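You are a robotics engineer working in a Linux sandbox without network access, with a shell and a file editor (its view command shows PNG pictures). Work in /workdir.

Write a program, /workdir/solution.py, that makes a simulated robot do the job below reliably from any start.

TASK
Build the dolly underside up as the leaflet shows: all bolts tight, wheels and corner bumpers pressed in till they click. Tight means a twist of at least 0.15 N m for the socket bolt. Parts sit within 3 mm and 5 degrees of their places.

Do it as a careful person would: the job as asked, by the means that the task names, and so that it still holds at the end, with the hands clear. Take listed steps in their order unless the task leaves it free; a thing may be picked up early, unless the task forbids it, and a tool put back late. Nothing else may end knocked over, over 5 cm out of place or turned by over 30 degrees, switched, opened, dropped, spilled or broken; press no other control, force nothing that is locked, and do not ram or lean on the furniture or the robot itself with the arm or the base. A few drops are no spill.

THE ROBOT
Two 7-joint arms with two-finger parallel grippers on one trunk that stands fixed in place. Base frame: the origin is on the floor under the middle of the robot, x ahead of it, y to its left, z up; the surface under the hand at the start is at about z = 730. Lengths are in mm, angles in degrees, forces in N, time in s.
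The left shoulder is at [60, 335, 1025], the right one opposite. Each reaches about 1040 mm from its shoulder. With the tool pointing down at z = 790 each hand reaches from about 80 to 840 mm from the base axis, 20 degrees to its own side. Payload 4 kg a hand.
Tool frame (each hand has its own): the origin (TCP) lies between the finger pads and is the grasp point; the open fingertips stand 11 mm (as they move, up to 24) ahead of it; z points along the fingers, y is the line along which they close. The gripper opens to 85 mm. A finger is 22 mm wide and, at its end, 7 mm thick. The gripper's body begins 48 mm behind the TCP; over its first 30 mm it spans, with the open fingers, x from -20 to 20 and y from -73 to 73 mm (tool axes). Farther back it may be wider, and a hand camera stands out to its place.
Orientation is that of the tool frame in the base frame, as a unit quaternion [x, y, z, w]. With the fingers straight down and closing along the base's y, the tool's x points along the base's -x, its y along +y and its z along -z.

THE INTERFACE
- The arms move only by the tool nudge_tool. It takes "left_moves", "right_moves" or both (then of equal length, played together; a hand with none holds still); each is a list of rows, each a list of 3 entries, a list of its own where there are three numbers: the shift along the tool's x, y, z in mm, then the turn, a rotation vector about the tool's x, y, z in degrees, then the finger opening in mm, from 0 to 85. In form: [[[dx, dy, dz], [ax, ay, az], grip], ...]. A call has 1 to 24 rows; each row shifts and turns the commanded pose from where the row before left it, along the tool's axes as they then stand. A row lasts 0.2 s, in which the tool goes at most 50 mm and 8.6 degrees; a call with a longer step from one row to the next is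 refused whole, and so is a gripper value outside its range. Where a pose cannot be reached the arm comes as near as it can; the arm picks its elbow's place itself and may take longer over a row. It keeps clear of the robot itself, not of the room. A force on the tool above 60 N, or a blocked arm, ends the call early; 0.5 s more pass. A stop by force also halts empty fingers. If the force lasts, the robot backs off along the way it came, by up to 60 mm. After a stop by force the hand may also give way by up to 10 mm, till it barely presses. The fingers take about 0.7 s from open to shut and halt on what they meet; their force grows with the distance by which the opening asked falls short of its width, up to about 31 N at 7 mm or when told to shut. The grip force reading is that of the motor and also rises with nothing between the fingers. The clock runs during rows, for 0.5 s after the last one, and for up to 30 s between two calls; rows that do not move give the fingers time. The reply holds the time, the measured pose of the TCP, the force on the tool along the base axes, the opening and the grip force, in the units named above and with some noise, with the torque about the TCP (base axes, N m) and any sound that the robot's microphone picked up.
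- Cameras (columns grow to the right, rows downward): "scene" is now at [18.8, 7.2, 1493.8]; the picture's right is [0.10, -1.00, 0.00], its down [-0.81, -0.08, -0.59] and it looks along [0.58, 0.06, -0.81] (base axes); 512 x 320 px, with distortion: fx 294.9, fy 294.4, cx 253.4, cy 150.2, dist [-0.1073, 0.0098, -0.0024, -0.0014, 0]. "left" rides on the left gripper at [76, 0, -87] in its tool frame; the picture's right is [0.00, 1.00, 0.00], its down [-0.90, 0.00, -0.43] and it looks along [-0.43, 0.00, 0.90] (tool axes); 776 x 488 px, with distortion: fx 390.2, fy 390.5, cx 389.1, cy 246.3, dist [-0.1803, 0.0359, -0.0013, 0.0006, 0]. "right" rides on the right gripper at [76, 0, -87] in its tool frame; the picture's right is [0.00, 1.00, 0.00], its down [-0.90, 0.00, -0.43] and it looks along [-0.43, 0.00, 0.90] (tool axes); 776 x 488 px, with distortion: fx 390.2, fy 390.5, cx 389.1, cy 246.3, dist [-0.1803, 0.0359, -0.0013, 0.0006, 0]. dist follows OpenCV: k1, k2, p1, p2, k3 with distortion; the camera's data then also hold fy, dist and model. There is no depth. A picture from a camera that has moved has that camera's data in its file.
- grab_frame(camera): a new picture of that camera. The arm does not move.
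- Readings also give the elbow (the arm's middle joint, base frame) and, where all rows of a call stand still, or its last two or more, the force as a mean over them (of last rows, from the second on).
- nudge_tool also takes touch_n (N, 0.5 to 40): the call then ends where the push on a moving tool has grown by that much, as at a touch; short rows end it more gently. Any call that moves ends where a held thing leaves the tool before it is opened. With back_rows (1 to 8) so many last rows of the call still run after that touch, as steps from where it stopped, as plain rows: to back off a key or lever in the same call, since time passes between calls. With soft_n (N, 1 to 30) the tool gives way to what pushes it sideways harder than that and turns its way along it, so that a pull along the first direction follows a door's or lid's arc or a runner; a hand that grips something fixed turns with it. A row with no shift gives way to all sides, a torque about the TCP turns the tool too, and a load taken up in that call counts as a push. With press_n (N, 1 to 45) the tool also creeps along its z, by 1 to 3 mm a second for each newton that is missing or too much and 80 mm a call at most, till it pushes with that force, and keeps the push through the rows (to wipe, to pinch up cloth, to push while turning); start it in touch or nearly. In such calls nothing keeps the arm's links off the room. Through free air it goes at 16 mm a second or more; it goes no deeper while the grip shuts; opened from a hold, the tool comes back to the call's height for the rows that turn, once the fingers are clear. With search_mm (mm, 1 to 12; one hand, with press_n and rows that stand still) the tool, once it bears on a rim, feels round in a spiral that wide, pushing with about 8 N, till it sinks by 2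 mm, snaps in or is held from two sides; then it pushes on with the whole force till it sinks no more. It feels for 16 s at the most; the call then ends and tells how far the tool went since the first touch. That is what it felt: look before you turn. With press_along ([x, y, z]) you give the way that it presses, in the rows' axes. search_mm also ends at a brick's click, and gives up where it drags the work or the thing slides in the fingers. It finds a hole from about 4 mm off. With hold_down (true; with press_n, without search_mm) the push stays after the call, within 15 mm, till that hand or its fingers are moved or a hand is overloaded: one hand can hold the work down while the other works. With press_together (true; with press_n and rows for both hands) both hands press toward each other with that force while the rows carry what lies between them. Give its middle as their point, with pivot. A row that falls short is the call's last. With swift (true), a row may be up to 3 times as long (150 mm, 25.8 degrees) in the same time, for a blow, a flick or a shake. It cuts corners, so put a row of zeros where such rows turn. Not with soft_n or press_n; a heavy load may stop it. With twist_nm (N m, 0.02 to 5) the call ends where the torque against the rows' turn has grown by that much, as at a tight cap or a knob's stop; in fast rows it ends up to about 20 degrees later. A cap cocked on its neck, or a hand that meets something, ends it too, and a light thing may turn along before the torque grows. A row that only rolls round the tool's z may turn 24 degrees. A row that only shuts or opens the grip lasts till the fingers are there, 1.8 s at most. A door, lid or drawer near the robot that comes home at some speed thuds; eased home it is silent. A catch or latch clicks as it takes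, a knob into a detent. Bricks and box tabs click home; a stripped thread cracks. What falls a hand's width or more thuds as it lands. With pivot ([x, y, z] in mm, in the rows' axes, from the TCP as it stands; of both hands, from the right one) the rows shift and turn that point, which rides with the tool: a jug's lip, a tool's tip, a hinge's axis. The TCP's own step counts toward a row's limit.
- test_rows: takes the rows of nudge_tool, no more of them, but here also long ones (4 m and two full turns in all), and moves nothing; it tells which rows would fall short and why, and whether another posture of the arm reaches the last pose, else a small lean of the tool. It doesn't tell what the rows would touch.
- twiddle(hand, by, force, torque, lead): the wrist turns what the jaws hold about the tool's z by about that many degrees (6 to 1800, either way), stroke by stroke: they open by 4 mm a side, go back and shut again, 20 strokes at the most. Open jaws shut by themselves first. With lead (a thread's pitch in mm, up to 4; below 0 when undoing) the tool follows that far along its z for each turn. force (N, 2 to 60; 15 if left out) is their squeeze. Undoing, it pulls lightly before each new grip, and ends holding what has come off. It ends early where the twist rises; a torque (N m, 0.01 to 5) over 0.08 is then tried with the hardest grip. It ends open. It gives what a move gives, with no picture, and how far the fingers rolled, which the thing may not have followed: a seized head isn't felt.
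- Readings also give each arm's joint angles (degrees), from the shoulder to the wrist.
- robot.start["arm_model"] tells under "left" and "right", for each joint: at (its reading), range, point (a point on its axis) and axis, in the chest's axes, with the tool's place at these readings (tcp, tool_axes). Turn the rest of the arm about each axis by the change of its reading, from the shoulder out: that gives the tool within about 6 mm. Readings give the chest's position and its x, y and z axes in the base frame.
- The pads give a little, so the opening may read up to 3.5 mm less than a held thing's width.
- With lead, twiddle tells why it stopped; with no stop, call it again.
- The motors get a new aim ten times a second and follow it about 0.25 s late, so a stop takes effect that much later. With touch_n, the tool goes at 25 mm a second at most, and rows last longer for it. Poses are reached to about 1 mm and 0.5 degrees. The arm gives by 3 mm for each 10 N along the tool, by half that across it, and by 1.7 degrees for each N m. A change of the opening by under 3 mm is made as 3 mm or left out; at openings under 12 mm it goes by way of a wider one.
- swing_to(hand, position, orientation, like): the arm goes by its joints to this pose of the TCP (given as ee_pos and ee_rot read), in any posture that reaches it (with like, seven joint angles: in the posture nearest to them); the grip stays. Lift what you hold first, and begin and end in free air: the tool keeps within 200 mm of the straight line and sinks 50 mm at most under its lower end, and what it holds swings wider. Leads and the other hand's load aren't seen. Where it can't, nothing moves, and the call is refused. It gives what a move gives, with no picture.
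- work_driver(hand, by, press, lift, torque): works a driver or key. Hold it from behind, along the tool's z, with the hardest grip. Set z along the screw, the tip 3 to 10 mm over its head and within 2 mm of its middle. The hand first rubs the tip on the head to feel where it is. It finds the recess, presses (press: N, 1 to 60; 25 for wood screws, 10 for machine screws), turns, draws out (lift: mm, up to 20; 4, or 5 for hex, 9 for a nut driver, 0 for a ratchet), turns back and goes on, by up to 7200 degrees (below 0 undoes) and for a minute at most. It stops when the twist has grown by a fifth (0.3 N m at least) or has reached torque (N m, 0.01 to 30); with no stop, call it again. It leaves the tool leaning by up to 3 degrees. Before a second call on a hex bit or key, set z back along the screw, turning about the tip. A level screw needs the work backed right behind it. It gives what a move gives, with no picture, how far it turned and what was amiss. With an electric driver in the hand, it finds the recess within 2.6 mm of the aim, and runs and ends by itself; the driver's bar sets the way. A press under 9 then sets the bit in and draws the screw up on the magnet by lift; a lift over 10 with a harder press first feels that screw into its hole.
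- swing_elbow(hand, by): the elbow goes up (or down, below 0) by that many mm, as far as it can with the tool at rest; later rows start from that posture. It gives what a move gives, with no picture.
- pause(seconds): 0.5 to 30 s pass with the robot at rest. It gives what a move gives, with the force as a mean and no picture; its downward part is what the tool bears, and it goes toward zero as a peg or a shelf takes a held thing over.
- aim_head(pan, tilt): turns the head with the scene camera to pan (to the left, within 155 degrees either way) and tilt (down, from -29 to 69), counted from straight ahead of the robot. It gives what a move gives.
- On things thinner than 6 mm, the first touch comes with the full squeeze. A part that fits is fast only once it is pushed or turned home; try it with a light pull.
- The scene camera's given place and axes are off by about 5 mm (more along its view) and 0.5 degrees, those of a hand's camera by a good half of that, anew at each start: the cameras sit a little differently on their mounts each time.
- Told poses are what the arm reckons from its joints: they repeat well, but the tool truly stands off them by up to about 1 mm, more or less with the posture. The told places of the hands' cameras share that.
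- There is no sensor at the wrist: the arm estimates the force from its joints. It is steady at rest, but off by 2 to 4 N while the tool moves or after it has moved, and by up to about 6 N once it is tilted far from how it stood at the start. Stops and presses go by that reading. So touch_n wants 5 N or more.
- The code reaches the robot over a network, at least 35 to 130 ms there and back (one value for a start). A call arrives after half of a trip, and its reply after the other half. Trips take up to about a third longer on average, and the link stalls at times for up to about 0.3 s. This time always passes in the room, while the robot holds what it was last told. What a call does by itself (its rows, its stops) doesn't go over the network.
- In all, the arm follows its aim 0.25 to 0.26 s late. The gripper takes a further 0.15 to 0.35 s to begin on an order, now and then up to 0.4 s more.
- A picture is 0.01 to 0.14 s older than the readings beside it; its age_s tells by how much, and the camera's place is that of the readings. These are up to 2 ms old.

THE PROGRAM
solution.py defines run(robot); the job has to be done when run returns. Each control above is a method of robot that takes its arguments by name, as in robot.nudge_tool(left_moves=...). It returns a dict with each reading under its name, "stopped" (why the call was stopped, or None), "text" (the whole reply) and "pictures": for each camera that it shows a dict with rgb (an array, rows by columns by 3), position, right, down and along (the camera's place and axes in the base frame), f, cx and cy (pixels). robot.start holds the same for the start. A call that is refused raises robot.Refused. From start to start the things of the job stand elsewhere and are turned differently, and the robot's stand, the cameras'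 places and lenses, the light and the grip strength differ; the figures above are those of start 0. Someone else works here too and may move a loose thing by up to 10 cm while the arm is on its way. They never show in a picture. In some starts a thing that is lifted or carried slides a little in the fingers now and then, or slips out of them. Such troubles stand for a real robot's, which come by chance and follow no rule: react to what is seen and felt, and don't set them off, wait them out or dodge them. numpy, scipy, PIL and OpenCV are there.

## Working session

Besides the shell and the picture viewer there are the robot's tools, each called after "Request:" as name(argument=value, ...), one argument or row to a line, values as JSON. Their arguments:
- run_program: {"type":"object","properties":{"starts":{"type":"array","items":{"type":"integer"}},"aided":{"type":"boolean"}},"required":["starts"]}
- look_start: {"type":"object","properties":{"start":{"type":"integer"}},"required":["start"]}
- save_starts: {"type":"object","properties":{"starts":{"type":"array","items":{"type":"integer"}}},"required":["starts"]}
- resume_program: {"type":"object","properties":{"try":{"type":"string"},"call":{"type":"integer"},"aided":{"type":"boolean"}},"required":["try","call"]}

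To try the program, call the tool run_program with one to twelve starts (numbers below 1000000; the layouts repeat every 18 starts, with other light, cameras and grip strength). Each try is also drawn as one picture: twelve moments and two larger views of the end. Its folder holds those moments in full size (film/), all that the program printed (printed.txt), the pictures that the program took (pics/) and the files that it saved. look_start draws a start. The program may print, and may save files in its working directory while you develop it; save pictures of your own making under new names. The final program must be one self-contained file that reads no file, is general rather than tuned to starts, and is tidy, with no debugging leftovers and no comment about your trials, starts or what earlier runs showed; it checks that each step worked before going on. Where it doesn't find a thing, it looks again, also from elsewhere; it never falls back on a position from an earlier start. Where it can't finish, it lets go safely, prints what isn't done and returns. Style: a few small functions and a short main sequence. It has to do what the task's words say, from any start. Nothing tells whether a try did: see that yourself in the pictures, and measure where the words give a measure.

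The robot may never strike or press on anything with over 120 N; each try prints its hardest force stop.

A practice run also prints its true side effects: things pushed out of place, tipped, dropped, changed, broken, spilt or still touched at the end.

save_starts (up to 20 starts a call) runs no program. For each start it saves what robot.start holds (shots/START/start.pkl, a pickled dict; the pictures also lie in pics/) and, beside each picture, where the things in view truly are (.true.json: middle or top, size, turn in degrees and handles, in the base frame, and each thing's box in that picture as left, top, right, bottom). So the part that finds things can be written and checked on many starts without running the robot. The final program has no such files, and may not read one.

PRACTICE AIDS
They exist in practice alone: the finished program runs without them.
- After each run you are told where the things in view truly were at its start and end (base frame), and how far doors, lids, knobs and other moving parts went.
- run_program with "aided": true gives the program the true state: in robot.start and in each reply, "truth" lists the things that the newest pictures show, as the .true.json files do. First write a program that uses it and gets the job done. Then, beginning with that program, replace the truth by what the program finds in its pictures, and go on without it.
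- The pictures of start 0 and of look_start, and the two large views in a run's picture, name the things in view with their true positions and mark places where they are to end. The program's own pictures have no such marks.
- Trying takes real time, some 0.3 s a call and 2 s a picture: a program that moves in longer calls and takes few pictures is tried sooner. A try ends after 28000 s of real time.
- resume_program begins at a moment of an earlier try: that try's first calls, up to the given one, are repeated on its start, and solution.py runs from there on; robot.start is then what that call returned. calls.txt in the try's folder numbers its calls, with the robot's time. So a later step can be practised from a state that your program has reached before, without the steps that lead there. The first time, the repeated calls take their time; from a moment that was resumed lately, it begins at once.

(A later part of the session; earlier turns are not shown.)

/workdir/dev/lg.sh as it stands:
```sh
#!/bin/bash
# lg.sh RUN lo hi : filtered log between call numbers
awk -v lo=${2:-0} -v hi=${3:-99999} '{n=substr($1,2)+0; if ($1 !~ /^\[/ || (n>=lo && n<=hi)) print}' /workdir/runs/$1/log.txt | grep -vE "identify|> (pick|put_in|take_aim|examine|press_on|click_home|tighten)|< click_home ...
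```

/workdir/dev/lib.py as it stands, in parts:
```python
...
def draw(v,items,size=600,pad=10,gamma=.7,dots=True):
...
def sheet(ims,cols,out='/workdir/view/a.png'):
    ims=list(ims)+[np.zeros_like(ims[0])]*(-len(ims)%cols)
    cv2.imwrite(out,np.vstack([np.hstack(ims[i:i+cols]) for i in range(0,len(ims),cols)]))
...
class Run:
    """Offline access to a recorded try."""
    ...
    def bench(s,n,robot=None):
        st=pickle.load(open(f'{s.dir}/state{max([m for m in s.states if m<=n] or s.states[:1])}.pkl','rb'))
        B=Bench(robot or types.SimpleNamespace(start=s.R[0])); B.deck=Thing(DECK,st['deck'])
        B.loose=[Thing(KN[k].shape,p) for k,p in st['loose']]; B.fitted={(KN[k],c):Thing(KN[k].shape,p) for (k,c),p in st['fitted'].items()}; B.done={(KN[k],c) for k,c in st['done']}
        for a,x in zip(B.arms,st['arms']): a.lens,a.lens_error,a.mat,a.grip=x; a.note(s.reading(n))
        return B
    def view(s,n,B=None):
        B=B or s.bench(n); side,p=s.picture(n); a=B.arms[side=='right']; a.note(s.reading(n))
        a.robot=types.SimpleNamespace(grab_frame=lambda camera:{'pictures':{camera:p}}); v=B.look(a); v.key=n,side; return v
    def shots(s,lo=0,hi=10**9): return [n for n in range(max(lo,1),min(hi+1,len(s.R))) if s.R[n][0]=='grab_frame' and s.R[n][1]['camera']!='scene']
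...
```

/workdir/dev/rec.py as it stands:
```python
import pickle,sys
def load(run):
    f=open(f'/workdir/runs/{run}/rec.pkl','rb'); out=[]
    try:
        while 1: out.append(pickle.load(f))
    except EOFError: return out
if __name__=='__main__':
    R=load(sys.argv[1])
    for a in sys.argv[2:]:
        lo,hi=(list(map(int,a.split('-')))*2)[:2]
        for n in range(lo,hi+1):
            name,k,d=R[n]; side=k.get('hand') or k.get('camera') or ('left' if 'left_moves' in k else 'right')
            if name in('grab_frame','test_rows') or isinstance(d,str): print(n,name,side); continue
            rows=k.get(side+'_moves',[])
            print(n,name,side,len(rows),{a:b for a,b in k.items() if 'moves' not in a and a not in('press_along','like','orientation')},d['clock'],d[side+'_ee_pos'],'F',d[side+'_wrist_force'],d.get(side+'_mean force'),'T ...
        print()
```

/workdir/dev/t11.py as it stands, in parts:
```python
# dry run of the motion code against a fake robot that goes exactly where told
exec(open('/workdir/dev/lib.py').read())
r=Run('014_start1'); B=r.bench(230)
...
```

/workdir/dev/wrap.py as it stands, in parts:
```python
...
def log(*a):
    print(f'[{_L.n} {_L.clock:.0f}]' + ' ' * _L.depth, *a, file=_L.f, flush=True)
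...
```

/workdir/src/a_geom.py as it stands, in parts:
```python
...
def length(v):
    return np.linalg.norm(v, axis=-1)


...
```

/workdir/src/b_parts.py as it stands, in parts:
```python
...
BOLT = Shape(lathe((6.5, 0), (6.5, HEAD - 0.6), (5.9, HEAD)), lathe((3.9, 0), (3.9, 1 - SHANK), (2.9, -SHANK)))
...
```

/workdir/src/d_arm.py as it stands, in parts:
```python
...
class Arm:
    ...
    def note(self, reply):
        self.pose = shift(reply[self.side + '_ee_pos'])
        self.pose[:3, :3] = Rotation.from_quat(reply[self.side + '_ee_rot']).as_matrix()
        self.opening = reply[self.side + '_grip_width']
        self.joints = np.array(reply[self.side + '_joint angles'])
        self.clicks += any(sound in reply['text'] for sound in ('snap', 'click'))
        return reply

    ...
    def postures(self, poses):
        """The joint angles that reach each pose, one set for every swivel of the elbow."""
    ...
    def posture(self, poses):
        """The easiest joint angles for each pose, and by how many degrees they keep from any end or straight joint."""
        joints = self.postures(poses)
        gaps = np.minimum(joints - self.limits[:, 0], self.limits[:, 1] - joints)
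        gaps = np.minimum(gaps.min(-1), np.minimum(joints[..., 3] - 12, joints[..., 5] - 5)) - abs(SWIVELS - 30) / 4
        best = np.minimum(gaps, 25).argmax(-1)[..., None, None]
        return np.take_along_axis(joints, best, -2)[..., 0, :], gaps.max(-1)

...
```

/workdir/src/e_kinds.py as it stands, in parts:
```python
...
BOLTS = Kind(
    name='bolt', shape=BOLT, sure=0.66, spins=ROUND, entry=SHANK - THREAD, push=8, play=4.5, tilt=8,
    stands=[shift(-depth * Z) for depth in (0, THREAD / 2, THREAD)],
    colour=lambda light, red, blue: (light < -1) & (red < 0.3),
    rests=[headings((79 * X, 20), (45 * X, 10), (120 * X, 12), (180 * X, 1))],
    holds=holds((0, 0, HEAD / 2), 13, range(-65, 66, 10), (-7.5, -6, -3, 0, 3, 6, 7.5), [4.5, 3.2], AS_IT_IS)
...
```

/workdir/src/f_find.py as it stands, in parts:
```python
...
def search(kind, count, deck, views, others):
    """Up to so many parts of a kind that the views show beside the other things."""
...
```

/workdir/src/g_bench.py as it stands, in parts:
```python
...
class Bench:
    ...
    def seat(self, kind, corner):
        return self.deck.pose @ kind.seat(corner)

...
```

View /workdir/view/a.png

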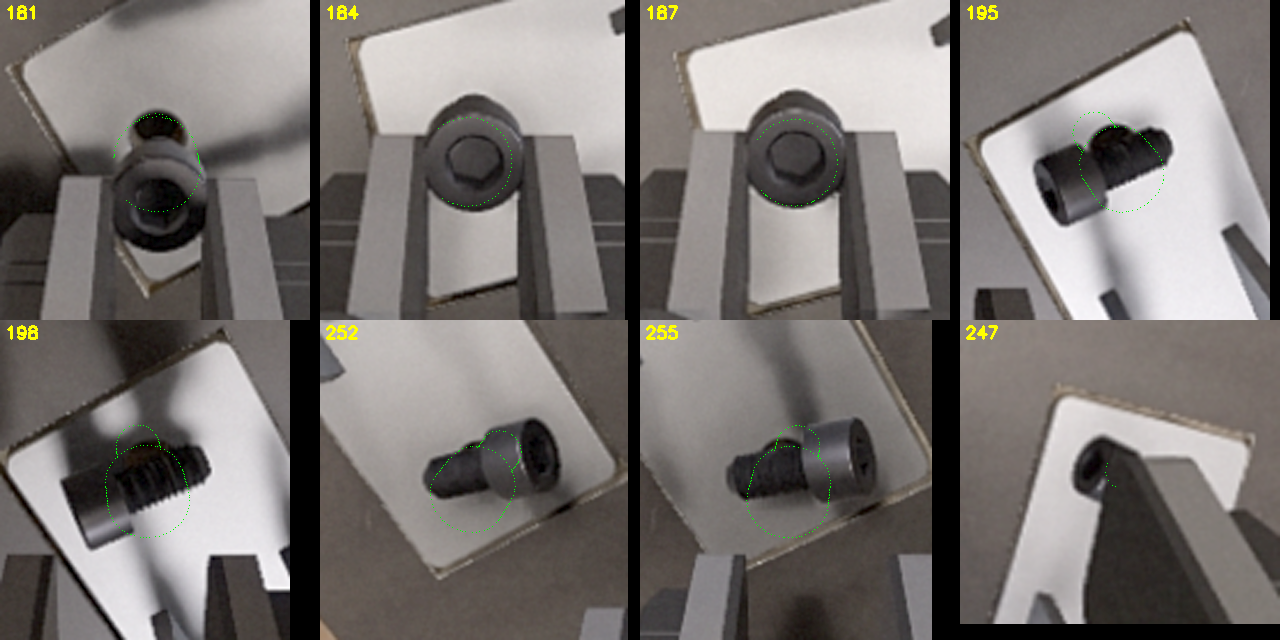

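```bash
cd /workdir; cat > dev/holds.py <<'E'
import re,glob,sys
kind=sys.argv[2]
for f in sorted(glob.glob(f'/workdir/runs/{sys.argv[1]}*/log.txt')):
    cur=None
    for l in open(f):
        l=re.sub(r' +',' ',l).replace('[ ','[')
        m=re.search(r'^\[(\d+).*> pick Plan\((\w+) (\S+) at \[(.*?)\] tilt (\S+) w(\S+) hold \[(.*?)\] to \[(.*?)\]',l)
        if m: cur=f"{f.split('start')[1][:-8]} {m[1]} {m[2][0]} c{m[3]} t{m[5]} w{m[6]} h[{m[7]}] to {' '.join(x.split('.')[0] for x in m[8].split()[:2])}"
        m=re.search(r'< pick w (\S+) miss \[(.*)\]',l)
        if m and cur: cur+=f' W{m[1]}'
        m=re.search(r'held '+kind+r' (\S+ \S+) \[(.*)\]',l)
        if m: v=m[2].split(); print(cur or '      again','|',m[1],v[0],v[2],'sw',v[4]); cur=None
        if 'TROUBLE' in l and kind in l: print('      ',l.strip())
E
python dev/holds.py 018 bolt
```

```text
18 300 r c6.6 t62>15 w13 h[-6.5 0. 24.9] to 642 -8 W12.8 | 0.80 0.81 0.2 2.4 sw 0.7
18 366 l c12.7 t61>15 w13 h[-6.5 0. 24.9] to 642 109 W12.8 | 0.38 0.84 -2.2 -1.6 sw -0.4
18 448 r c7.2 t10>65 w13 h[-6.6 0. 22.8] to 526 -8 W12.8 | 0.85 0.85 -0.7 0.2 sw -1.
       [509 1347] TROUBLE no bolt can be got at
18 594 l c11.1 t11>65 w13 h[-6.6 0. 22.8] to 526 109 W12.8 | 0.85 0.87 -0.7 0.7 sw -0.8
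22 174 r c7.0 t11>65 w13 h[-6.6 0. 22.8] to 593 91 W12.8 | 0.82 0.83 -1.1 0.4 sw 0.9
22 240 r c7.7 t11>65 w13 h[-6.6 0. 22.8] to 593 209 W12.8 | 0.91 0.92 -0.1 0.9 sw -0.7
22 328 r c11.2 t62>15 w13 h[-6.5 0. 24.9] to 477 91 W11.6 | 0.86 0.86 2. 2.7 sw -1.
22 416 r c8.7 t62>15 w13 h[-6.5 0. 24.9] to 477 209 W12.8 | 0.89 0.90 0.7 3.2 sw 0.7
25 182 r c7.6 t12>65 w13 h[-6.6 0. 22.8] to 592 41 W12.9 | 0.90 0.94 1.2 -1. sw 0.3
25 246 l c13.5 t63>15 w13 h[-6.5 0. 24.9] to 592 159 W12.9 | 0.86 0.86 -0.8 -0.4 sw -2.5
25 310 r c10.2 t63>15 w13 h[-6.5 0. 24.9] to 476 40 W12.2 | 0.85 0.88 2.5 -0.5 sw -7.5
      again | 0.87 0.92 -1.1 1.5 sw 2.1
25 381 l c20.1 t40>25 w13 h[-5.8 0. 24.7] to 476 158 W12.9 | 0.75 0.81 -0.2 1.4 sw 10.2
       [390 1110] TROUBLE the bolt has shifted too far in the hand
25 453 r c7.0 t11>65 w13 h[-6.6 0. 22.8] to 476 158 W12.9 | 0.85 0.89 0.3 -0.2 sw -2.
26 173 r c6.7 t11>65 w13 h[-6.6 0. 22.8] to 693 41 W12.8 | 0.87 0.87 0.7 0. sw -1.4
26 239 r c7.1 t11>65 w13 h[-6.6 0. 22.8] to 692 159 W12.8 | 0.86 0.86 0.1 -0.2 sw -1.2
26 302 l c6.8 t11>65 w13 h[-6.6 0. 22.8] to 577 41 W12.8 | 0.81 0.81 0.9 -1.1 sw 2.7
26 390 l c13.1 t12>65 w13 h[-6.6 0. 22.8] to 576 159 W12.8 | 0.91 0.91 -0.7 -0.4 sw -0.9
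27 172 l c7.0 t63>15 w13 h[6.5 0. 24.9] to 743 41 W12.7 | 0.84 0.91 -3.4 1.1 sw -14.8
      again | 0.82 0.91 -3.3 2.9 sw -5.2
      again | 0.90 0.92 0.2 -0.2 sw -0.
       [198 285] TROUBLE the bolt is not in its hole
       [255 362] TROUBLE the bolt is not in its hole
       [311 436] TROUBLE the bolt is not in its hole
       [367 508] TROUBLE the bolt is not in its hole
       [423 582] TROUBLE the bolt is not in its hole
       [479 659] TROUBLE the bolt is not in its hole
       [535 739] TROUBLE the bolt is not in its hole
       [591 816] TROUBLE the bolt is not in its hole
28 175 r c6.8 t11>65 w13 h[-6.6 0. 22.8] to 692 -9 W12.9 | 0.87 0.87 0.8 0.3 sw -1.6
28 239 l c7.4 t62>15 w13 h[-6.5 0. 24.9] to 692 108 W12.9 | 0.87 0.87 -1. -0.9 sw -0.5
28 301 l c7.3 t11>65 w13 h[-6.6 0. 22.8] to 576 -9 W12.3 | 0.84 0.85 0.6 1. sw -0.5
28 365 r c7.5 t11>65 w13 h[-6.6 0. 22.8] to 576 108 W12.9 | 0.90 0.90 -0. -0.2 sw -0.4
30 179 l c7.6 t11>65 w13 h[-9.6 0. 22.8] to 542 41 W12.9 | 0.84 0.84 0.6 -0.4 sw -2.
30 242 r c7.4 t11>65 w13 h[-6.6 0. 22.8] to 541 159 W12.9 | 0.86 0.86 0.1 -0.2 sw -0.4
30 305 l c7.1 t11>65 w13 h[-6.6 0. 22.8] to 426 41 W12.9 | 0.83 0.83 0.3 0.2 sw -0.2
30 368 r c7.3 t11>65 w13 h[-6.6 0. 22.8] to 425 159 W12.9 | 0.90 0.90 -0.5 0.1 sw -1.
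31 182 r c7.5 t63>15 w13 h[-6.5 0. 24.9] to 644 41 W11.6 | 0.50 0.71 0.4 4.9 sw 3.9
      again | 0.82 0.84 -0.3 0.7 sw 1.7
31 250 r c7.3 t63>15 w13 h[-6.5 0. 24.9] to 643 159 W11.6 | 0.57 0.66 -1. 3.9 sw -2.6
      again | 0.74 0.77 -0.9 1.2 sw 0.3
31 317 l c7.0 t11>65 w13 h[-6.6 0. 22.8] to 528 40 W12.8 | 0.83 0.83 0.6 -0.5 sw -0.6
31 380 r c7.0 t11>65 w13 h[-6.6 0. 22.8] to 527 158 W11.6 | 0.83 0.86 -0.6 2.5 sw -0.9
32 230 l c7.6 t11>65 w13 h[-6.6 0. 22.8] to 592 -7 W12.8 | 0.86 0.86 1. -1.4 sw -1.3
32 303 l c7.6 t11>65 w13 h[-6.6 0. 22.8] to 592 110 W12.8 | 0.92 0.92 0.8 -0.4 sw -0.3
32 369 r c11.3 t51>25 w13 h[-4.3 0. 24.7] to 476 -8 W12.8 | 0.87 0.87 0.6 1.3 sw -0.6
       [390 920] TROUBLE the bolt is not in its hole
       [444 983] TROUBLE the bolt is not in its hole
32 550 l c7.0 t62>15 w13 h[-6.5 0. 24.9] to 476 109 W12.8 | 0.89 0.90 -0.7 0.3 sw -0.6
33 174 r c6.6 t63>15 w13 h[-6.5 0. 24.9] to 593 41 W12.9 | 0.87 0.87 1. 0.2 sw -0.4
33 238 r c7.5 t11>65 w13 h[-6.6 0. 22.8] to 593 159 W12.9 | 0.78 0.78 0.2 -0.5 sw -0.1
33 303 r c7.8 t11>65 w13 h[-6.6 0. 22.8] to 477 41 W12.9 | 0.82 0.82 0.1 -0.8 sw -2.1
33 390 l c12.7 t12>65 w13 h[-6.6 0. 22.8] to 477 159 W12.9 | 0.88 0.90 1. -0.9 sw -0.2
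35 180 r c7.2 t62>15 w13 h[-6.5 0. 24.9] to 592 -58 W12.8 | 0.35 0.54 3.3 1.6 sw 2.
       [197 302] TROUBLE the bolt is not held as it should be
35 320 l c7.0 t12>65 w13 h[-6.6 0. 22.8] to 592 -58 W12.8 | 0.77 0.77 0.9 0.1 sw -0.5
35 384 r c7.6 t11>65 w13 h[-6.6 0. 22.8] to 592 59 W12.8 | 0.87 0.87 1.5 0.7 sw 0.
35 473 l c11.2 t12>65 w13 h[-6.6 0. 22.8] to 476 -59 W12.8 | 0.80 0.82 1.4 -0.5 sw -0.2
       [528 1278] TROUBLE no bolt can be got at
35 590 l c4.8 t1>25 w13 h[1.7 0. 24.7] to 476 59 W12.8 | 0.77 0.77 -0.9 0.7 sw 1.
```

```bash
cd /workdir; dev/lg.sh 018_start32 360 395; dev/lg.sh 018_start32 435 510 | grep -v "seated fork"; echo; dev/lg.sh 018_start25 372 392; echo;  dev/lg.sh 018_start35 172 200
```

```text
[360 869] left {'press_n': 8} [592.4, 110.4, 791.8] F [-3.9, 1.6, 7.8] w 0.0 
[361 870] < press_on -0.33
[361 870] > install bolt (-1,-1)
[361 870] < choose Plan(right 10.5 at [388. -253.6 747.9] tilt 52>25 w13 hold [-4.3 0. 24.7] to [476.9 -8.1 767. ])
[369 882] < examine [388.7 -254.8 748. ]/76
[375 892] < pick w 12.8 miss [0.9 0. 0.6]
[378 896] held bolt 0.87 0.87 [0.6 0.4 1.3 -0.6 -0.6 0.3]
[378 896] locate deck 0.74 [-0.4 0.4 0.3 0. 0.1 -0.1]
[381 904] right {'press_n': 8} [467.1, 2.4, 799.0] F [-1.5, 0.4, 8.3] w 12.4 
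[382 914] right {'press_n': 8, 'search_mm': 3} [463.3, 4.8, 789.8] F [-0.7, -0.5, 3.0] w 11.2 went: [-3.8, 2.3, -9.2] | stop: it sank and bears again, or is held from two sides; the commanded pose is 
[390 920] < seated bolt False 2 0.58 [-0.4 -26.2 -11.2 0.1 -0.6 0.2] 0.58 0.24 0.35 0.38
[390 920] TROUBLE the bolt is not in its hole
[390 920] > recover (bolt,(-1,-1)) 25
[438 969] < seated bolt True 4 0.54 [-3.3 0.7 -3.4 1. -1.6 0.2] 0.29 0.54 0.50
[438 969] stock wh[479.2 490. 759.9]/0 wh[390.3 475.8 759.8]/1 wh[465.5 377.1 760.1]/1 wh[365.8 206.8 759.7]/1 bu[519.2 -398.2 750.3]/3 bu[466.9 -406.9 745.8]/36 bu[342.4 -146.5 750.2]/2 bu[326.5 -76.
[438 969] > install bolt (-1,-1)
[444 983] < seated bolt False 2 0.41 [-2.9 1.1 -8. -0.5 -0.8 0.2] 0.30 0.31 0.41
[444 983] TROUBLE the bolt is not in its hole
[444 983] > recover (bolt,(-1,-1)) -25
[492 1032] < seated bolt False 4 0.43 [-1.9 0.5 -6.3 0.1 -1.1 -0.3] 0.27 0.42 0.43
[498 1037] < seated bolt True 2 0.56 [-3.9 0.4 -7. -0.4 -1.5 -0.2] 0.23 0.47 0.56
[498 1037] stock wh[479.5 490.2 759.9]/0 wh[390.7 475.9 760.1]/1 wh[465.7 377.2 760. ]/0 wh[365.7 207. 759. ]/1 bu[519.3 -398.3 750.1]/2 bu[466.9 -407.2 745.9]/37 bu[342.3 -146.5 750.3]/2 bu[326.4 -76
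[498 1037] > install bolt (-1,-1)
[504 1050] < seated bolt True 2 0.46 [-2.8 1.1 -7.3 -0.4 -1. -0.2] 0.28 0.28 0.46
[509 1115] twiddle right {'by': 1800} [477.5, -8.0, 784.5] F [-1.1, -0.3, -1.0] w 20.0 fingers rolled: 811.0 | strokes: 6

[372 1078] < press_on -0.27
[372 1078] > install bolt (-1,1)
[372 1078] < choose Plan(left 18.0 at [423.8 -75. 748.4] tilt 51>25 w13 hold [-5.8 0. 24.7] to [476.4 158.8 767. ])
[381 1094] < examine [423.1 -75.6 746.1]/65
[387 1105] < pick w 12.9 miss [-0. 0. -0.3]
[390 1110] held bolt 0.75 0.81 [-0.2 -0.3 1.4 0.9 10.2 -0.5]
[390 1110] locate deck 0.72 [0.4 1. 0.1 -0. 0.2 0.1]
[390 1110] TROUBLE the bolt has shifted too far in the hand
[390 1110] > recover (bolt,(-1,1)) 0
[390 1110] > lay_down left [393. -187.7 748.9]

[180 276] < examine [362.5 -234.5 748.2]/77
[186 286] < pick w 12.8 miss [-0.2 0. 0. ]
[189 290] held bolt 0.35 0.54 [3.3 0.6 1.6 -0.1 2. -0. ]
[189 290] locate deck 0.71 [0.3 -1.1 1.2 0.1 -0. 0.3]
[192 297] right {'press_n': 8} [585.3, -51.8, 802.7] F [-2.5, 0.7, 7.5] w 11.6 
[193 300] right {'press_n': 8, 'search_mm': 3} [582.9, -54.2, 798.3] F [0.3, 1.4, 0.3] w 0.0 went: [-2.5, -2.5, -4.3] | stop: the held thing left the tool; the commanded pose is now the measured one
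[197 302] TROUBLE the bolt is not held as it should be
[197 302] > recover (bolt,(1,-1)) 0
```

```bash
cd /workdir; dev/lg.sh 018_start32 504 552 | grep -v "seated fork"; cat > /tmp/a.py <<'E'
exec(open('/workdir/dev/lib.py').read())
r=Run('018_start32'); B=r.bench(380); seat=B.seat(BOLTS,(-1,-1))
ims=[]
for n in [378]+r.shots(383,391)+r.shots(500,541):
    v=r.view(n,B); im=draw(v,[(BOLT,seat)],size=320,pad=45); cv2.putText(im,str(n),(5,18),0,.55,(0,255,255),2); ims.append(im)
r=Run('018_start35'); B=r.bench(189); seat=B.seat(BOLTS,(1,-1))
for n in [189]:
    v=r.view(n,B); im=draw(v,[(BOLT,seat)],size=320,pad=65); cv2.putText(im,'35:'+str(n),(5,18),0,.55,(0,255,255),2); ims.append(im)
sheet(ims,4)
E
python /tmp/a.py
```

```text
[504 1050] < seated bolt True 2 0.46 [-2.8 1.1 -7.3 -0.4 -1. -0.2] 0.28 0.28 0.46
[509 1115] twiddle right {'by': 1800} [477.5, -8.0, 784.5] F [-1.1, -0.3, -1.0] w 20.0 fingers rolled: 811.0 | strokes: 6
[517 1126] < seated bolt True 2 0.89 [0.4 -0.2 -1.2 0.3 0.1 -0.2] 0.89 0.89 0.63
[522 1195] twiddle right {'by': 1800} [476.9, -8.6, 786.6] F [-1.4, -1.3, -1.0] w 19.6 fingers rolled: 990.0 | strokes: 6
[530 1206] < seated bolt True 2 0.92 [0.4 0.3 -4. -0.3 -0. -0.1] 0.90 0.92 0.91
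[535 1269] twiddle right {'by': 1800} [477.4, -8.2, 787.9] F [-0.6, 0.8, -0.9] w 20.3 fingers rolled: 679.0 | strokes: 6 | stopped: the twist at the wrist rose to the torque asked for
[540 1278] right {'press_n': 8} [477.7, -8.2, 792.1] F [-2.7, -1.1, 7.6] w 0.0 
[541 1280] < press_on 0.03
[541 1280] > install bolt (-1,1)
[541 1280] < choose Plan(left 7.0 at [418.4 -274.5 748. ] tilt 61>15 w13 hold [-6.5 0. 24.9] to [476.7 109.9 767.1])
[550 1296] < examine [418.2 -274.1 747.9]/77
```

View /workdir/view/a.png

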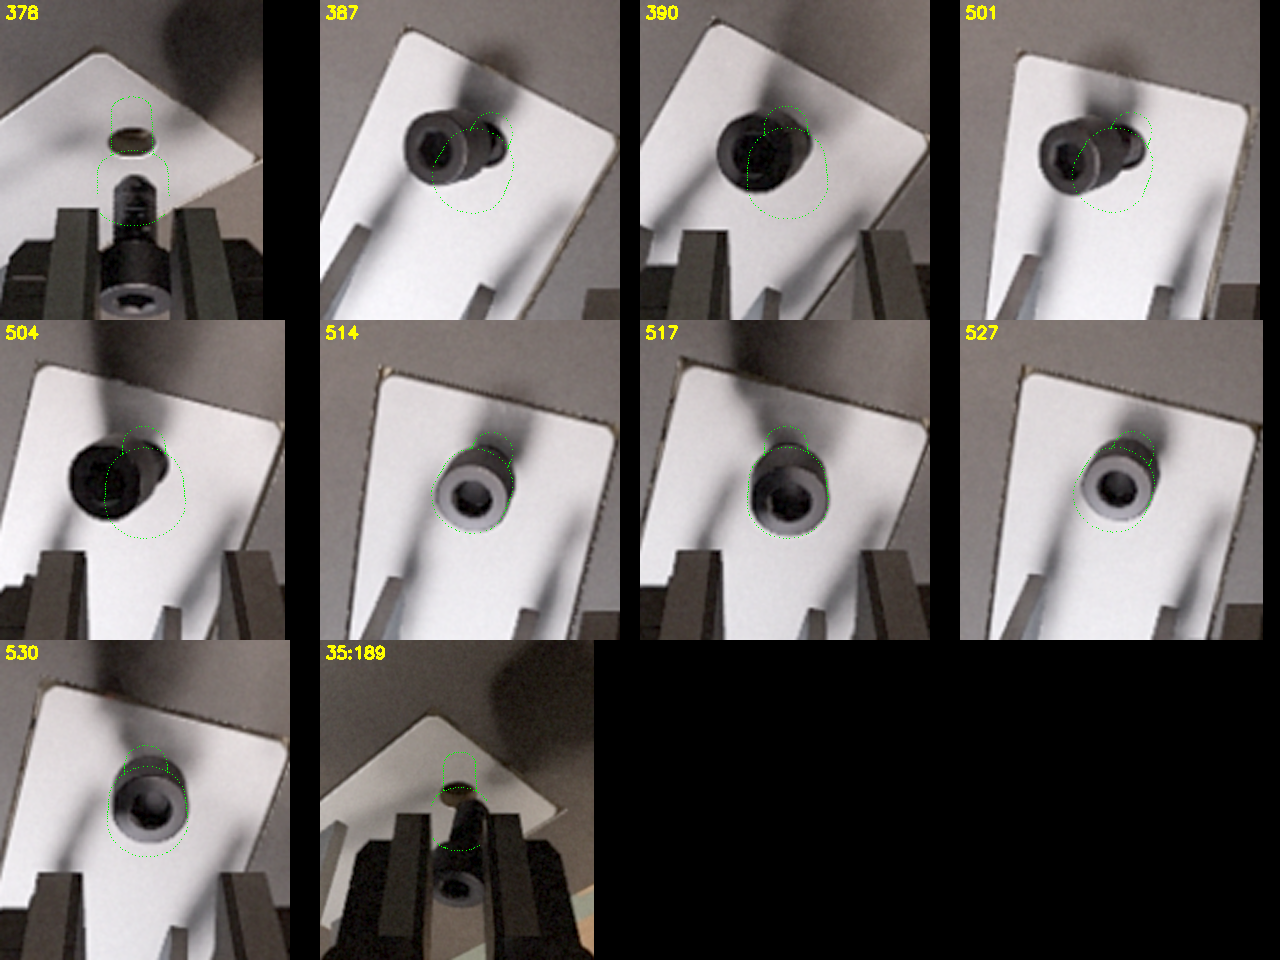

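```bash
cd /workdir; grep -h "search_mm" runs/018_*/log.txt | cut -c1-170; echo; dev/lg.sh 018_start18 505 595 | grep -v "seated fork" | cut -c1-420; echo; W=420 dev/lg.sh 018_start35 524 600 | grep -v "seated fork"; grep -h stock runs/018_start35/log.txt | sed -E 's/(wh|bu)\[[^]]*\]\/[0-9]+ ?//g'
```

```text
[683 1700]   nudge_tool left {'press_n': 16, 'search_mm': 3} [629.1, 10.7, 790.1] F [0.2, 1.7, 3.6] w 34.8 the left tool went since the first touch: [-4.1, 2.6, -11.2] | 
[755 1802]   nudge_tool right {'press_n': 16, 'search_mm': 3} [432.7, 7.1, 789.6] F [0.5, -0.7, 1.5] w 34.8 the right tool went since the first touch: [-3.3, -0.1, -14.3]
[642 1576]   nudge_tool right {'press_n': 16, 'search_mm': 3} [539.5, -90.6, 791.4] F [0.5, -1.8, 1.8] w 34.8 the right tool went since the first touch: [-0.9, 0.8, -11.1
[686 1724]   nudge_tool right {'press_n': 16, 'search_mm': 3} [382.7, 245.3, 791.4] F [1.0, 2.9, 0.2] w 34.7 the right tool went since the first touch: [-4.2, 0.5, -12.1]
[612 1574]   nudge_tool left {'press_n': 16, 'search_mm': 3} [683.7, 242.4, 788.9] F [-0.1, -3.3, -0.3] w 35.6 the left tool went since the first touch: [-0.8, 0.0, -9.0]
[635 1625]   nudge_tool right {'press_n': 16, 'search_mm': 3} [486.6, -44.3, 801.4] F [3.5, -0.1, 7.6] w 31.2 the right tool went since the first touch: [-3.0, -3.0, -2.7
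[646 1653]   nudge_tool right {'press_n': 16, 'search_mm': 5} [486.4, -47.0, 801.3] F [-1.4, 2.2, 7.2] w 31.2 the right tool went since the first touch: [-3.4, -2.8, -2.7
[717 1754]   nudge_tool right {'press_n': 16, 'search_mm': 3} [486.2, -43.8, 801.6] F [-4.6, -0.4, 9.0] w 32.0 the right tool went since the first touch: [-4.0, -1.8, -2.
[728 1778]   nudge_tool right {'press_n': 16, 'search_mm': 5} [484.1, -47.1, 793.3] F [-0.5, 1.3, 0.9] w 36.0 the right tool went since the first touch: [-2.5, -3.2, -8.5
[764 1828]   nudge_tool right {'press_n': 16, 'search_mm': 3} [483.6, 242.4, 789.7] F [-2.1, 0.0, 2.4] w 35.2 the right tool went since the first touch: [-2.3, -1.5, -14.
[382 914]   nudge_tool right {'press_n': 8, 'search_mm': 3} [463.3, 4.8, 789.8] F [-0.7, -0.5, 3.0] w 11.2 the right tool went since the first touch: [-3.8, 2.3, -9.2] | 
[843 1970]   nudge_tool right {'press_n': 16, 'search_mm': 3} [434.5, -93.9, 789.3] F [0.3, -0.4, 2.2] w 34.7 the right tool went since the first touch: [-4.3, -2.3, -13.
[316 786]   nudge_tool right {'press_n': 8, 'search_mm': 3} [460.8, 50.2, 784.0] F [1.1, 0.0, 2.2] w 12.9 the right tool went since the first touch: [-1.0, -1.5, -3.7] | 
[404 1083]   nudge_tool left {'press_n': 8, 'search_mm': 3} [471.6, 139.2, 783.6] F [-0.8, 3.0, -0.3] w 12.9 the left tool went since the first touch: [-1.0, -4.3, -8.8] 
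[193 300]   nudge_tool right {'press_n': 8, 'search_mm': 3} [582.9, -54.2, 798.3] F [0.3, 1.4, 0.3] w 0.0 the right tool went since the first touch: [-2.5, -2.5, -4.3] | 
[887 1968]   nudge_tool left {'press_n': 16, 'search_mm': 3} [629.1, 142.8, 790.1] F [-0.6, 0.6, 3.1] w 35.6 the left tool went since the first touch: [-4.5, 0.3, -10.5] 

[509 1347] < examine [510.5 -406.5 740.7]/115
[509 1347] TROUBLE no bolt can be got at
[509 1347] > recover (bolt,(-1,1)) -25
[557 1398] < seated bolt False 4 0.23 [0.5 -3.4 -8.5 1.2 -0. -0.1] 0.13 0.12 0.23
[563 1403] < seated bolt False 2 0.23 [-1.2 2.1 -7.2 -1. -0. -0.1] 0.09 0.16 0.23
[563 1403] stock wh[691.9 464.9 759.8]/0 wh[518. 483.9 759.7]/0 wh[449. 289.2 759.6]/1 wh[374.2 294.2 759.8]/1 bu[394.5 -129.6 750.6]/3 bu[608.2 -295.5 751. ]/4 bu[382.4 -30.7 750.7]/3 bu[385.4 -216.8
[563 1403] > install bolt (-1,1)
[569 1418] < examine [510.3 -406.6 740.6]/115
[569 1418] < choose Plan(right 15.9 at [510.3 -406.6 740.6] tilt 57>0 w26 hold [-8. -2.5 19. ] to [399.7 46.4 748.8])
[575 1426] < examine [510.4 -407.7 740.4]/113
[581 1436] < pick w 6.1 miss [0.3 0. 0.4]
[581 1436] > lay_down right [399.7 46.4 748.8]
[586 1444] < choose Plan(left 9.7 at [400.3 50.9 747.9] tilt 14>65 w13 hold [-6.6 0. 22.8] to [526.7 109.4 767. ])
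[594 1456] < examine [400.2 50. 748.2]/76

[527 1278] left {'press_n': 8} [477.2, -59.8, 791.6] F [-3.0, 1.0, 8.5] w 0.0 
[528 1278] < press_on -0.53
[528 1278] > install bolt (-1,1)
[528 1278] TROUBLE no bolt can be got at
[528 1278] > recover (bolt,(-1,1)) 25
[576 1326] < seated bolt False 4 0.19 [0.8 1.5 0.7 -1.2 0.3 -0.1] 0.19 0.12 0.12
[582 1330] < seated bolt False 2 0.27 [-1. 3.2 -8.4 -1. -0.4 0. ] 0.12 0.18 0.27
[582 1330] stock wh[654.2 362.8 759.7]/1 wh[545.3 430.5 760. ]/1 wh[331.1 367.3 759.8]/1 wh[331.4 158.5 759.2]/1 bu[549.2 -462.2 744.2]/27 bu[421.2 -460.6 745. ]/31 bu[348.2 -162.8 750.1]/1 bu[343.6 -332.2 752.3]/9 bo[305.3 -91.6 741.5]/42
[582 1330] > install bolt (-1,1)
[582 1330] < choose Plan(left 6.3 at [305.3 -91.6 741.5] tilt 3>45 w13 hold [8.8 0. 23.9] to [476.5 59. 767. ])
[590 1361] < examine [306. -89.9 741.9]/26
[596 1373] < pick w 12.8 miss [0.6 0. 0.2]
[599 1376] held bolt 0.77 0.77 [-0.9 0.6 0.7 1.2 1. -0.6]
[599 1376] locate deck 0.70 [-0.2 -0.2 0.3 0.1 0. -0. ]
[54 66] stock fo[471.5 266.7 764.3]/1 fo[547.  266.5 764.1]/0 fo[694.3 251.8 760.9]/13 fo[337.5 464.8 760.9]/12 bo[ 368.8 -389.8  748.4]/75 bo[ 363.5 -231.2  748. ]/78 bo[ 490.4 -182.8  748.1]/77
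[257 360]  stock bo[ 368.7 -389.9  748.3]/76 bo[621.3 -83.5 765.6]/75 bo[ 490.6 -182.8  748.3]/76
[582 1330]  stock bo[305.3 -91.6 741.5]/42
[813 1836]  stock 
```

```bash
cd /workdir; grep -B8 -A3 "TROUBLE" runs/018_start22/log.txt | grep -v identify | cut -c1-240; python dev/rec.py 018_start22 $(grep TROUBLE runs/018_start22/log.txt | sed -E 's/\[([0-9]+).*/\1/' | awk '{print $1-5"-"$1+6}') | cut -c1-200; echo; grep -B6 -A3 "TROUBLE it found" runs/018_start33/log.txt | grep -v identify | cut -c1-300; echo;  grep -B12 -A3 "TROUBLE" runs/018_start31/log.txt | grep -v identify | cut -c1-200
```

```text
[541 1477]  > click_home wheel (1,1) 1
[541 1477]   > press_on [593.1 255.3 789. ]/90 38
[548 1494]    nudge_tool left {'press_n': 38} [593.5, 254.8, 837.4] F [-12.4, 2.5, 37.3] w 0.0 heard: snap
[549 1496]   < press_on -0.71
[549 1496] > install wheel (-1,-1)
[549 1496]  < choose Plan(right 4.8 at [324.2 538.3 759.2] tilt 45>45 w50 hold [ 0.   0.  12.7] to [477.7  45.  789. ])
[549 1496]  > examine right wheel [324.2 538.3 759.2]/0 [319.8 530.5 768.2] 50
[553 1506]   nudge_tool right {} [319.7, 447.5, 999.3] F [1.4, -2.1, 1.7] w 64.4 stops so far: 1 | stopped in row 24 (right hand): the arm was blocked (hand on the other arm); the commanded pose is now the measured one
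[553 1506]   TROUBLE stopped in row 24 (right hand): the arm was blocked (hand on the other arm); the commanded pose is now the measured one
[553 1506] > recover (wheel,(-1,-1)) 0
[554 1507]  nudge_tool right {} [318.7, 447.1, 996.8] F [0.7, -0.2, 2.4] w 79.6 stops so far: 1
[555 1508]  nudge_tool right {} [318.8, 446.8, 1037.0] F [-0.7, -0.6, 1.4] w 79.6 stops so far: 1
548 nudge_tool left 20 {'press_n': 38} 1494.5 [593.5, 254.8, 837.4] F [-12.4, 2.5, 37.3] [-11.02, 2.03, 32.6] T [0.35, 0.19, 0.03] w 0.0 29.7 
549 nudge_tool left 2 {} 1495.5 [593.1, 256.5, 840.7] F [-1.0, -1.4, 0.6] None T [0.23, -0.13, -0.01] w 0.0 32.6 
550 test_rows left
551 nudge_tool left 14 {} 1499.5 [397.8, 499.7, 1029.7] F [-0.4, 0.3, -0.3] None T [0.23, -0.15, -0.05] w 0.0 32.1 
552 test_rows right
553 nudge_tool right 24 {} 1505.5 [319.7, 447.5, 999.3] F [1.4, -2.1, 1.7] None T [-0.08, 0.44, 0.08] w 64.4 0.1 stopped in row 24 (right hand): the arm was blocked (hand on the other
554 nudge_tool right 1 {} 1506.7 [318.7, 447.1, 996.8] F [0.7, -0.2, 2.4] [0.39, -0.04, 1.65] T [-0.35, 0.36, 0.26] w 79.6 0.1 
555 nudge_tool right 2 {} 1507.8 [318.8, 446.8, 1037.0] F [-0.7, -0.6, 1.4] None T [-0.16, 0.26, -0.19] w 79.6 0.0 
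556 test_rows right
557 nudge_tool right 24 {} 1513.4 [399.8, -499.7, 1030.9] F [1.3, -1.6, 1.8] None T [0.31, 0.22, 0.13] w 79.6 0.2 
558 test_rows left
559 nudge_tool left 7 {} 1515.5 [562.7, 525.8, 938.5] F [0.7, -0.4, 1.1] None T [-0.03, 0.05, 0.08] w 84.8 0.0 


[598 1496]  < pick w 49.9 miss [-0.4  0.   0.4]
[598 1496]  > put_in Plan(left 4.9 at [356.8 461.7 759.8] tilt 45>45 w50 hold [ 0.   0.  12.7] to [477.3  -4.3 788.9]) wheel (-1,-1)
[598 1496]   > take_aim Plan(left 4.9 at [356.8 461.7 759.8] tilt 45>45 w50 hold [ 0.   0.  12.7] to [477.3  -4.3 788.9]) wheel (-1,-1)
[601 1502]    nudge_tool left {} [465.8, 7.1, 842.7] F [-2.8, 0.4, -5.0] w 49.9 left hand out of reach, approached as far as the arm can: row 2 (row 2: the arm would meet the robot's body; short by 11.0 mm and 2.0 degrees)
[602 1503]    nudge_tool left {} [465.9, 6.8, 843.2] F [-2.9, 0.9, -4.3] w 49.9 left hand out of reach, approached as far as the arm can: row 1 (row 1: the arm would meet the robot's body; short by 39.0 mm and 0.0 degrees)
[603 1503]    REFUSED swing_to it found no way there; nothing moved
[603 1503]    TROUBLE it found no way there; nothing moved
[603 1503] > recover (wheel,(-1,-1)) 25
[603 1503]  > lay_down left [350.2 210.6 758.3]
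[654 1556]  < seated wheel False 4 0.20 [-1.6 -0.1 -2.2  0.3 -0.5  0.9] 0.20 0.19

[631 1601]    locate deck 0.61 [-0.2  0.6  0.7 -0.1 -0.2  0.3]
[631 1601]   < take_aim [489.1 -42.7 790.2]
[634 1608]   nudge_tool right {'press_n': 16} [489.9, -41.4, 804.2] F [-3.0, -0.5, 16.7] w 31.2 
[635 1625]   nudge_tool right {'press_n': 16, 'search_mm': 3} [486.6, -44.3, 801.4] F [3.5, -0.1, 7.6] w 31.2 the right tool went since the first touch: [-3.0, -3.0, -2.7]
[636 1626]   > take_aim Plan(right 4.7 at [ 510.7 -179.1  750.9] tilt 3>0 w34 hold [ 0.  0. 20.] to [488.4 -43.6 768.1]) bumper (-1,-1)
[639 1627]    held bumper 0.69 0.70 [ 0.2 -0.  -1.1 -0.2 -4.9  0.1]
[639 1627]    locate deck 0.59 [-0.4  0.8  0.7 -0.1 -0.   0.4]
[642 1629]    held bumper 0.71 0.72 [ 0.1  0.  -0.2 -0.1 -0.1  0.4]
[642 1629]    locate deck 0.57 [-0.3  0.6  0.7 -0.1 -0.1  0.4]
[642 1629]   < take_aim [489.  -44.9 789.3]
[645 1636]   nudge_tool right {'press_n': 16} [490.1, -44.2, 804.2] F [-2.9, -1.4, 16.5] w 31.2 
[646 1653]   nudge_tool right {'press_n': 16, 'search_mm': 5} [486.4, -47.0, 801.3] F [-1.4, 2.2, 7.2] w 31.2 the right tool went since the first touch: [-3.4, -2.8, -2.7]
[647 1654]   TROUBLE the bumper does not go in
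[647 1654] > recover (bumper,(-1,-1)) 0
[647 1654]  > lay_down right [400.7 108.9 749.8]
[698 1708]  < seated bumper False 4 0.14 [ 0.9 -0.2 -0.1  0.1  1.2  0.1] 0.14 0.14
```

```bash
cd /workdir; cat > /tmp/a.py <<'E'
exec(open('/workdir/dev/lib.py').read())
r=Run('018_start33'); B=r.bench(598); a=B.arms[0]
for n in range(597,604):
    name,k,d=r.R[n]
    if isinstance(d,dict) and 'left_ee_pos' in d:
        a.note(d); print(n,name,a.pose[:3,3],'z',a.pose[:3,2],'x',a.pose[:3,0],'wrist',a.pose[:3,3]-309.5*a.pose[:3,2],'elbow',d['left_elbow'],a.joints,'model',a.posture(a.pose), 'other', d['right_ee_pos'])
    else: print(n,name,(d['text'] if isinstance(d,dict) else d)[:300])
print(a.postures(a.pose))
# nearest approaches of elbow / wrist over all runs
E=[]
for run in glob.glob('/workdir/runs/01[58]_*'):
    R=load_rec(run.split('/')[-1])
    for x in R[1:]:
        d=x[2]
        if isinstance(d,dict) and 'left_ee_pos' in d:
            if 'body' in d['text']: print(run,d['clock'])
            for b in B.arms:
                b.note(d); E.append(np.r_[np.array(d[b.side+'_elbow'])*(1,b.sign,1),(b.pose[:3,3]-309.5*b.pose[:3,2])*(1,b.sign,1)])
E=np.unique(np.array(E).round(-1),axis=0)
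print(E[np.argsort(length(E[:,3:5]))[:12]]); print(E[np.argsort(length(E[:,:2]))[:12]])
E
python /tmp/a.py
```

```text
597 nudge_tool [361.8 469.1 769.4] z [-0.4  -0.58 -0.71] x [-0.4  -0.58  0.7 ] wrist [484.2  649.41 989.17] elbow [210.9, 708.3, 1133.1] [-67.   75.9 -59.8  87.   31.4  84.3 125.5] model (array([-55.87,  62.76, -34.13,  88.76,  10.3 ,  76.41, 145.03]), np.float64(35.33966483494535)) other [400.8, -500.3, 1035.3]
598 nudge_tool [361.8 469.  788.9] z [-0.4  -0.58 -0.71] x [-0.4  -0.58  0.7 ] wrist [ 484.2   649.31 1008.67] elbow [207.1, 705.1, 1147.1] [-67.4  73.9 -60.7  87.3  29.9  85.6 125.2] model (array([-56.29,  60.71, -34.96,  88.99,   9.53,  78.17, 144.67]), np.float64(34.49769771801695)) other [400.9, -500.3, 1035.3]
599 test_rows every row is in reach
600 nudge_tool [459.7  34.9 842.8] z [ 0.64 -0.07 -0.77] x [-0.77 -0.11 -0.63] wrist [ 261.59   55.19 1079.72] elbow [78.8, 46.0, 1335.1] [ 87.8  41.8  48.8 127.5   6.9  -6.8 113. ] model (array([ 21.45,  42.88, -46.52, 125.36, 103.74,  58.31,  31.88]), np.float64(19.64112639318715)) other [400.9, -500.2, 1035.4]
601 nudge_tool [465.8   7.1 842.7] z [ 0.69 -0.01 -0.72] x [-0.72 -0.03 -0.69] wrist [ 251.58   11.45 1066.04] elbow [41.2, 11.0, 1298.9] [ 94.9  48.6  53.6 122.2   5.2  -1.5 111.8] model (array([ 29.19,  46.05, -43.66, 119.93, 101.21,  64.7 ,  36.06]), np.float64(25.069440067004678)) other [400.9, -500.3, 1035.3]
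602 nudge_tool [465.9   6.8 843.2] z [ 0.69 -0.01 -0.72] x [-0.72 -0.03 -0.69] wrist [ 252.09   11.16 1066.94] elbow [40.8, 12.2, 1299.9] [ 94.8  48.5  53.6 122.2   5.3  -1.4 111.9] model (array([ 29.11,  45.96, -43.73, 119.82, 101.02,  64.57,  36.33]), np.float64(25.184823806382354)) other [400.8, -500.4, 1035.3]
603 swing_to it found no way there; nothing moved
[[ 29.11  45.96 -43.73 119.82 101.02  64.57  36.33]
 [ 37.36  41.6  -30.79 119.82  99.22  55.11  34.38]
 [ 22.88  51.4  -54.82 119.82 103.03  73.97  38.47]
 [ 47.58  38.74 -16.01 119.82  97.61  45.61  32.56]
 [ 18.42  57.6  -64.39 119.82 105.33  83.29  40.87]]
/workdir/runs/018_start33 1502.4
/workdir/runs/018_start33 1503.2
[[ 260.  130. 1340.  190.  -50. 1090.]
 [ 340.  150. 1280.  190.  -60. 1090.]
 [  40.   60. 1340.  190.  -60. 1090.]
 [ 300.  150. 1320.  180. -100. 1170.]
 [ 350.  140. 1260.  200.  -50. 1060.]
 [ 280.  140. 1330.  210.  -10. 1060.]
 [ 360.  170. 1270.  210.  -10. 1070.]
 [ 320.   60. 1220.  210.  -90.  960.]
 [ 320.   50. 1200.  210.  -90.  940.]
 [ 330.   50. 1180.  210.  -90.  920.]
 [ 330.   40. 1180.  210.  -90.  920.]
 [ 330.   50. 1190.  210.  -90.  930.]]
[[  40.   10. 1300.  250.   10. 1070.]
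 [  30.  -30. 1240.  260. -150. 1060.]
 [  40.  -20. 1260.  240. -200. 1090.]
 [  40.  -20. 1260.  200. -200. 1060.]
 [  30.  -40. 1210.  210. -200. 1000.]
 [  30.  -40. 1220.  250. -200. 1060.]
 [  50.   -0. 1280.  250. -100. 1060.]
 [  50.   10. 1300.  210. -110. 1060.]
 [  20.  -50. 1190.  230. -150.  980.]
 [  50.   20. 1310.  260.  -50. 1080.]
 [  50.   20. 1300.  220. -100. 1070.]
 [  40.  -40. 1230.  220. -110.  980.]]
```

View /workdir/runs/018_start33/film.png

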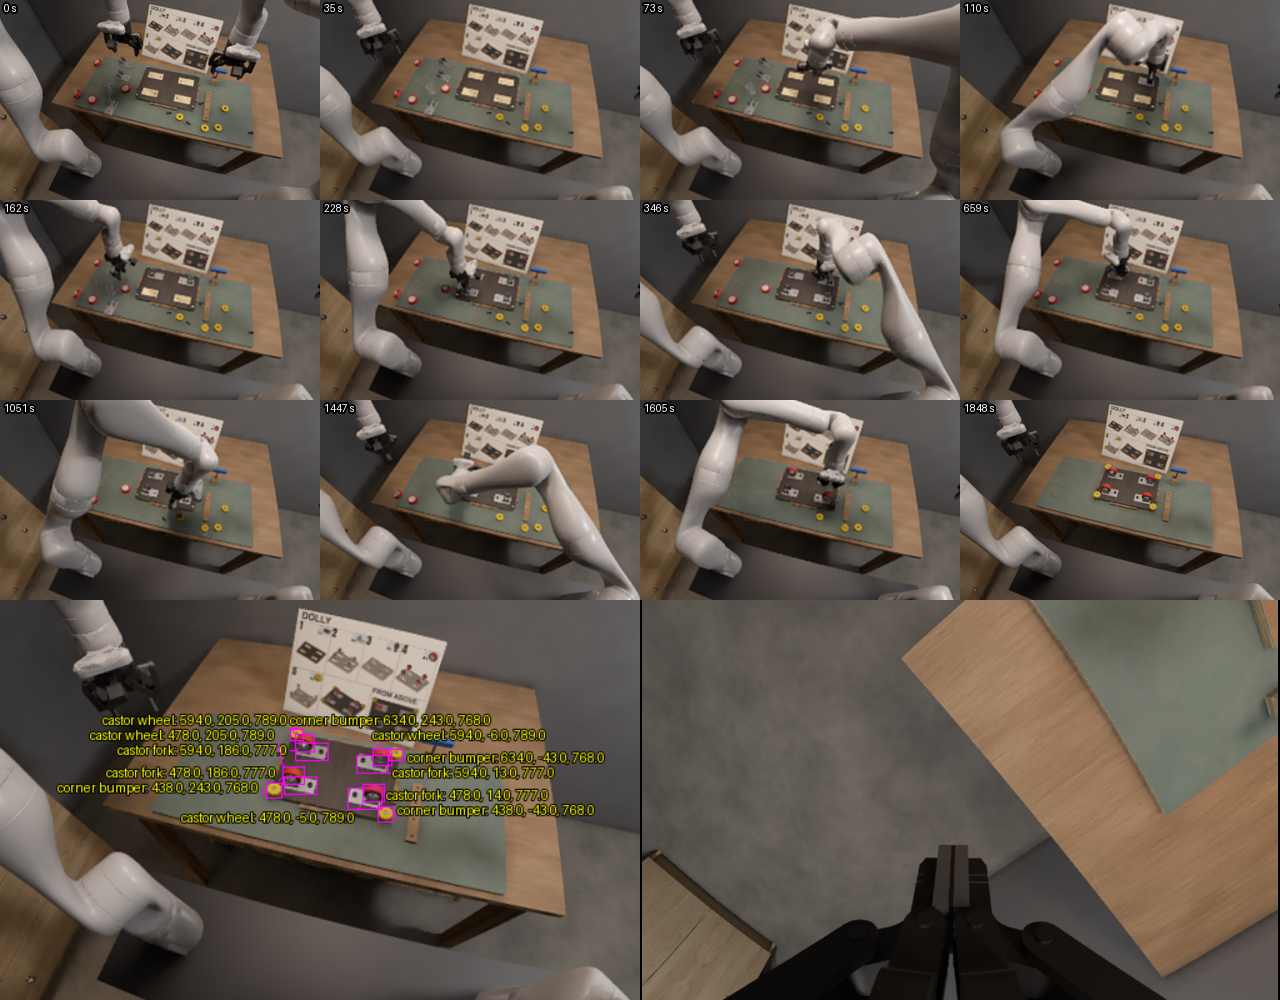

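Request:
save_starts(
  starts=[900,901,902,903,904,905,906,907,908,909,910,911,912,913,914,915,916,917,918,919],
)

```text
shots/900: start.pkl, pics/000_scene.true.json, pics/000_right.true.json, pics/000_left.true.json
shots/901: start.pkl, pics/000_scene.true.json, pics/000_right.true.json, pics/000_left.true.json
shots/902: start.pkl, pics/000_scene.true.json, pics/000_right.true.json, pics/000_left.true.json
shots/903: start.pkl, pics/000_scene.true.json, pics/000_right.true.json, pics/000_left.true.json
shots/904: start.pkl, pics/000_scene.true.json, pics/000_right.true.json, pics/000_left.true.json
shots/905: start.pkl, pics/000_scene.true.json, pics/000_right.true.json, pics/000_left.true.json
shots/906: start.pkl, pics/000_scene.true.json, pics/000_right.true.json, pics/000_left.true.json
shots/907: start.pkl, pics/000_scene.true.json, pics/000_right.true.json, pics/000_left.true.json
shots/908: start.pkl, pics/000_scene.true.json, pics/000_right.true.json, pics/000_left.true.json
shots/909: start.pkl, pics/000_scene.true.json, pics/000_right.true.json, pics/000_left.true.json
shots/910: start.pkl, pics/000_scene.true.json, pics/000_right.true.json, pics/000_left.true.json
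shots/911: start.pkl, pics/000_scene.true.json, pics/000_right.true.json, pics/000_left.true.json
shots/912: start.pkl, pics/000_scene.true.json, pics/000_right.true.json, pics/000_left.true.json
shots/913: start.pkl, pics/000_scene.true.json, pics/000_right.true.json, pics/000_left.true.json
shots/914: start.pkl, pics/000_scene.true.json, pics/000_right.true.json, pics/000_left.true.json
shots/915: start.pkl, pics/000_scene.true.json, pics/000_right.true.json, pics/000_left.true.json
shots/916: start.pkl, pics/000_scene.true.json, pics/000_right.true.json, pics/000_left.true.json
shots/917: start.pkl, pics/000_scene.true.json, pics/000_right.true.json, pics/000_left.true.json
shots/918: start.pkl, pics/000_scene.true.json, pics/000_right.true.json, pics/000_left.true.json
shots/919: start.pkl, pics/000_scene.true.json, pics/000_right.true.json, pics/000_left.true.json
```

```bash
cd /workdir; python - <<'E'
import pickle,glob,numpy as np
for f in sorted(glob.glob('shots/*/start.pkl'),key=lambda f:int(f.split('/')[1])):
    s=pickle.load(open(f,'rb'))
    for a in ('left','right'):
        j=np.round(s[a+'_joint angles'])
        if j[1]<10 or j[2]>0 or j[6]<100 or abs(j[0])>60: print(f,a,s[a+'_ee_pos'],j,s[a+'_elbow'])
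E
```

```text
shots/3/start.pkl right [470.7, -492.2, 1048.4] [  11.   22.   48.   85.  -16.   80. -142.] [222.3, -306.8, 1413.1]
shots/6/start.pkl right [509.5, -340.4, 990.1] [  38.   30.   62.   91.  -28.   75. -152.] [239.0, -204.0, 1384.2]
shots/15/start.pkl left [461.3, 288.0, 1020.0] [134. -48.  81.  96.  48.  93. 125.] [281.9, 546.0, 1309.0]
shots/903/start.pkl right [463.3, -530.3, 1072.2] [   3.   22.   44.   79.  -15.   84. -139.] [222.0, -330.1, 1413.0]
shots/905/start.pkl right [463.8, -394.9, 1017.8] [  42.   31.   81.   95.  -31.   81. -137.] [234.1, -187.9, 1381.0]
```

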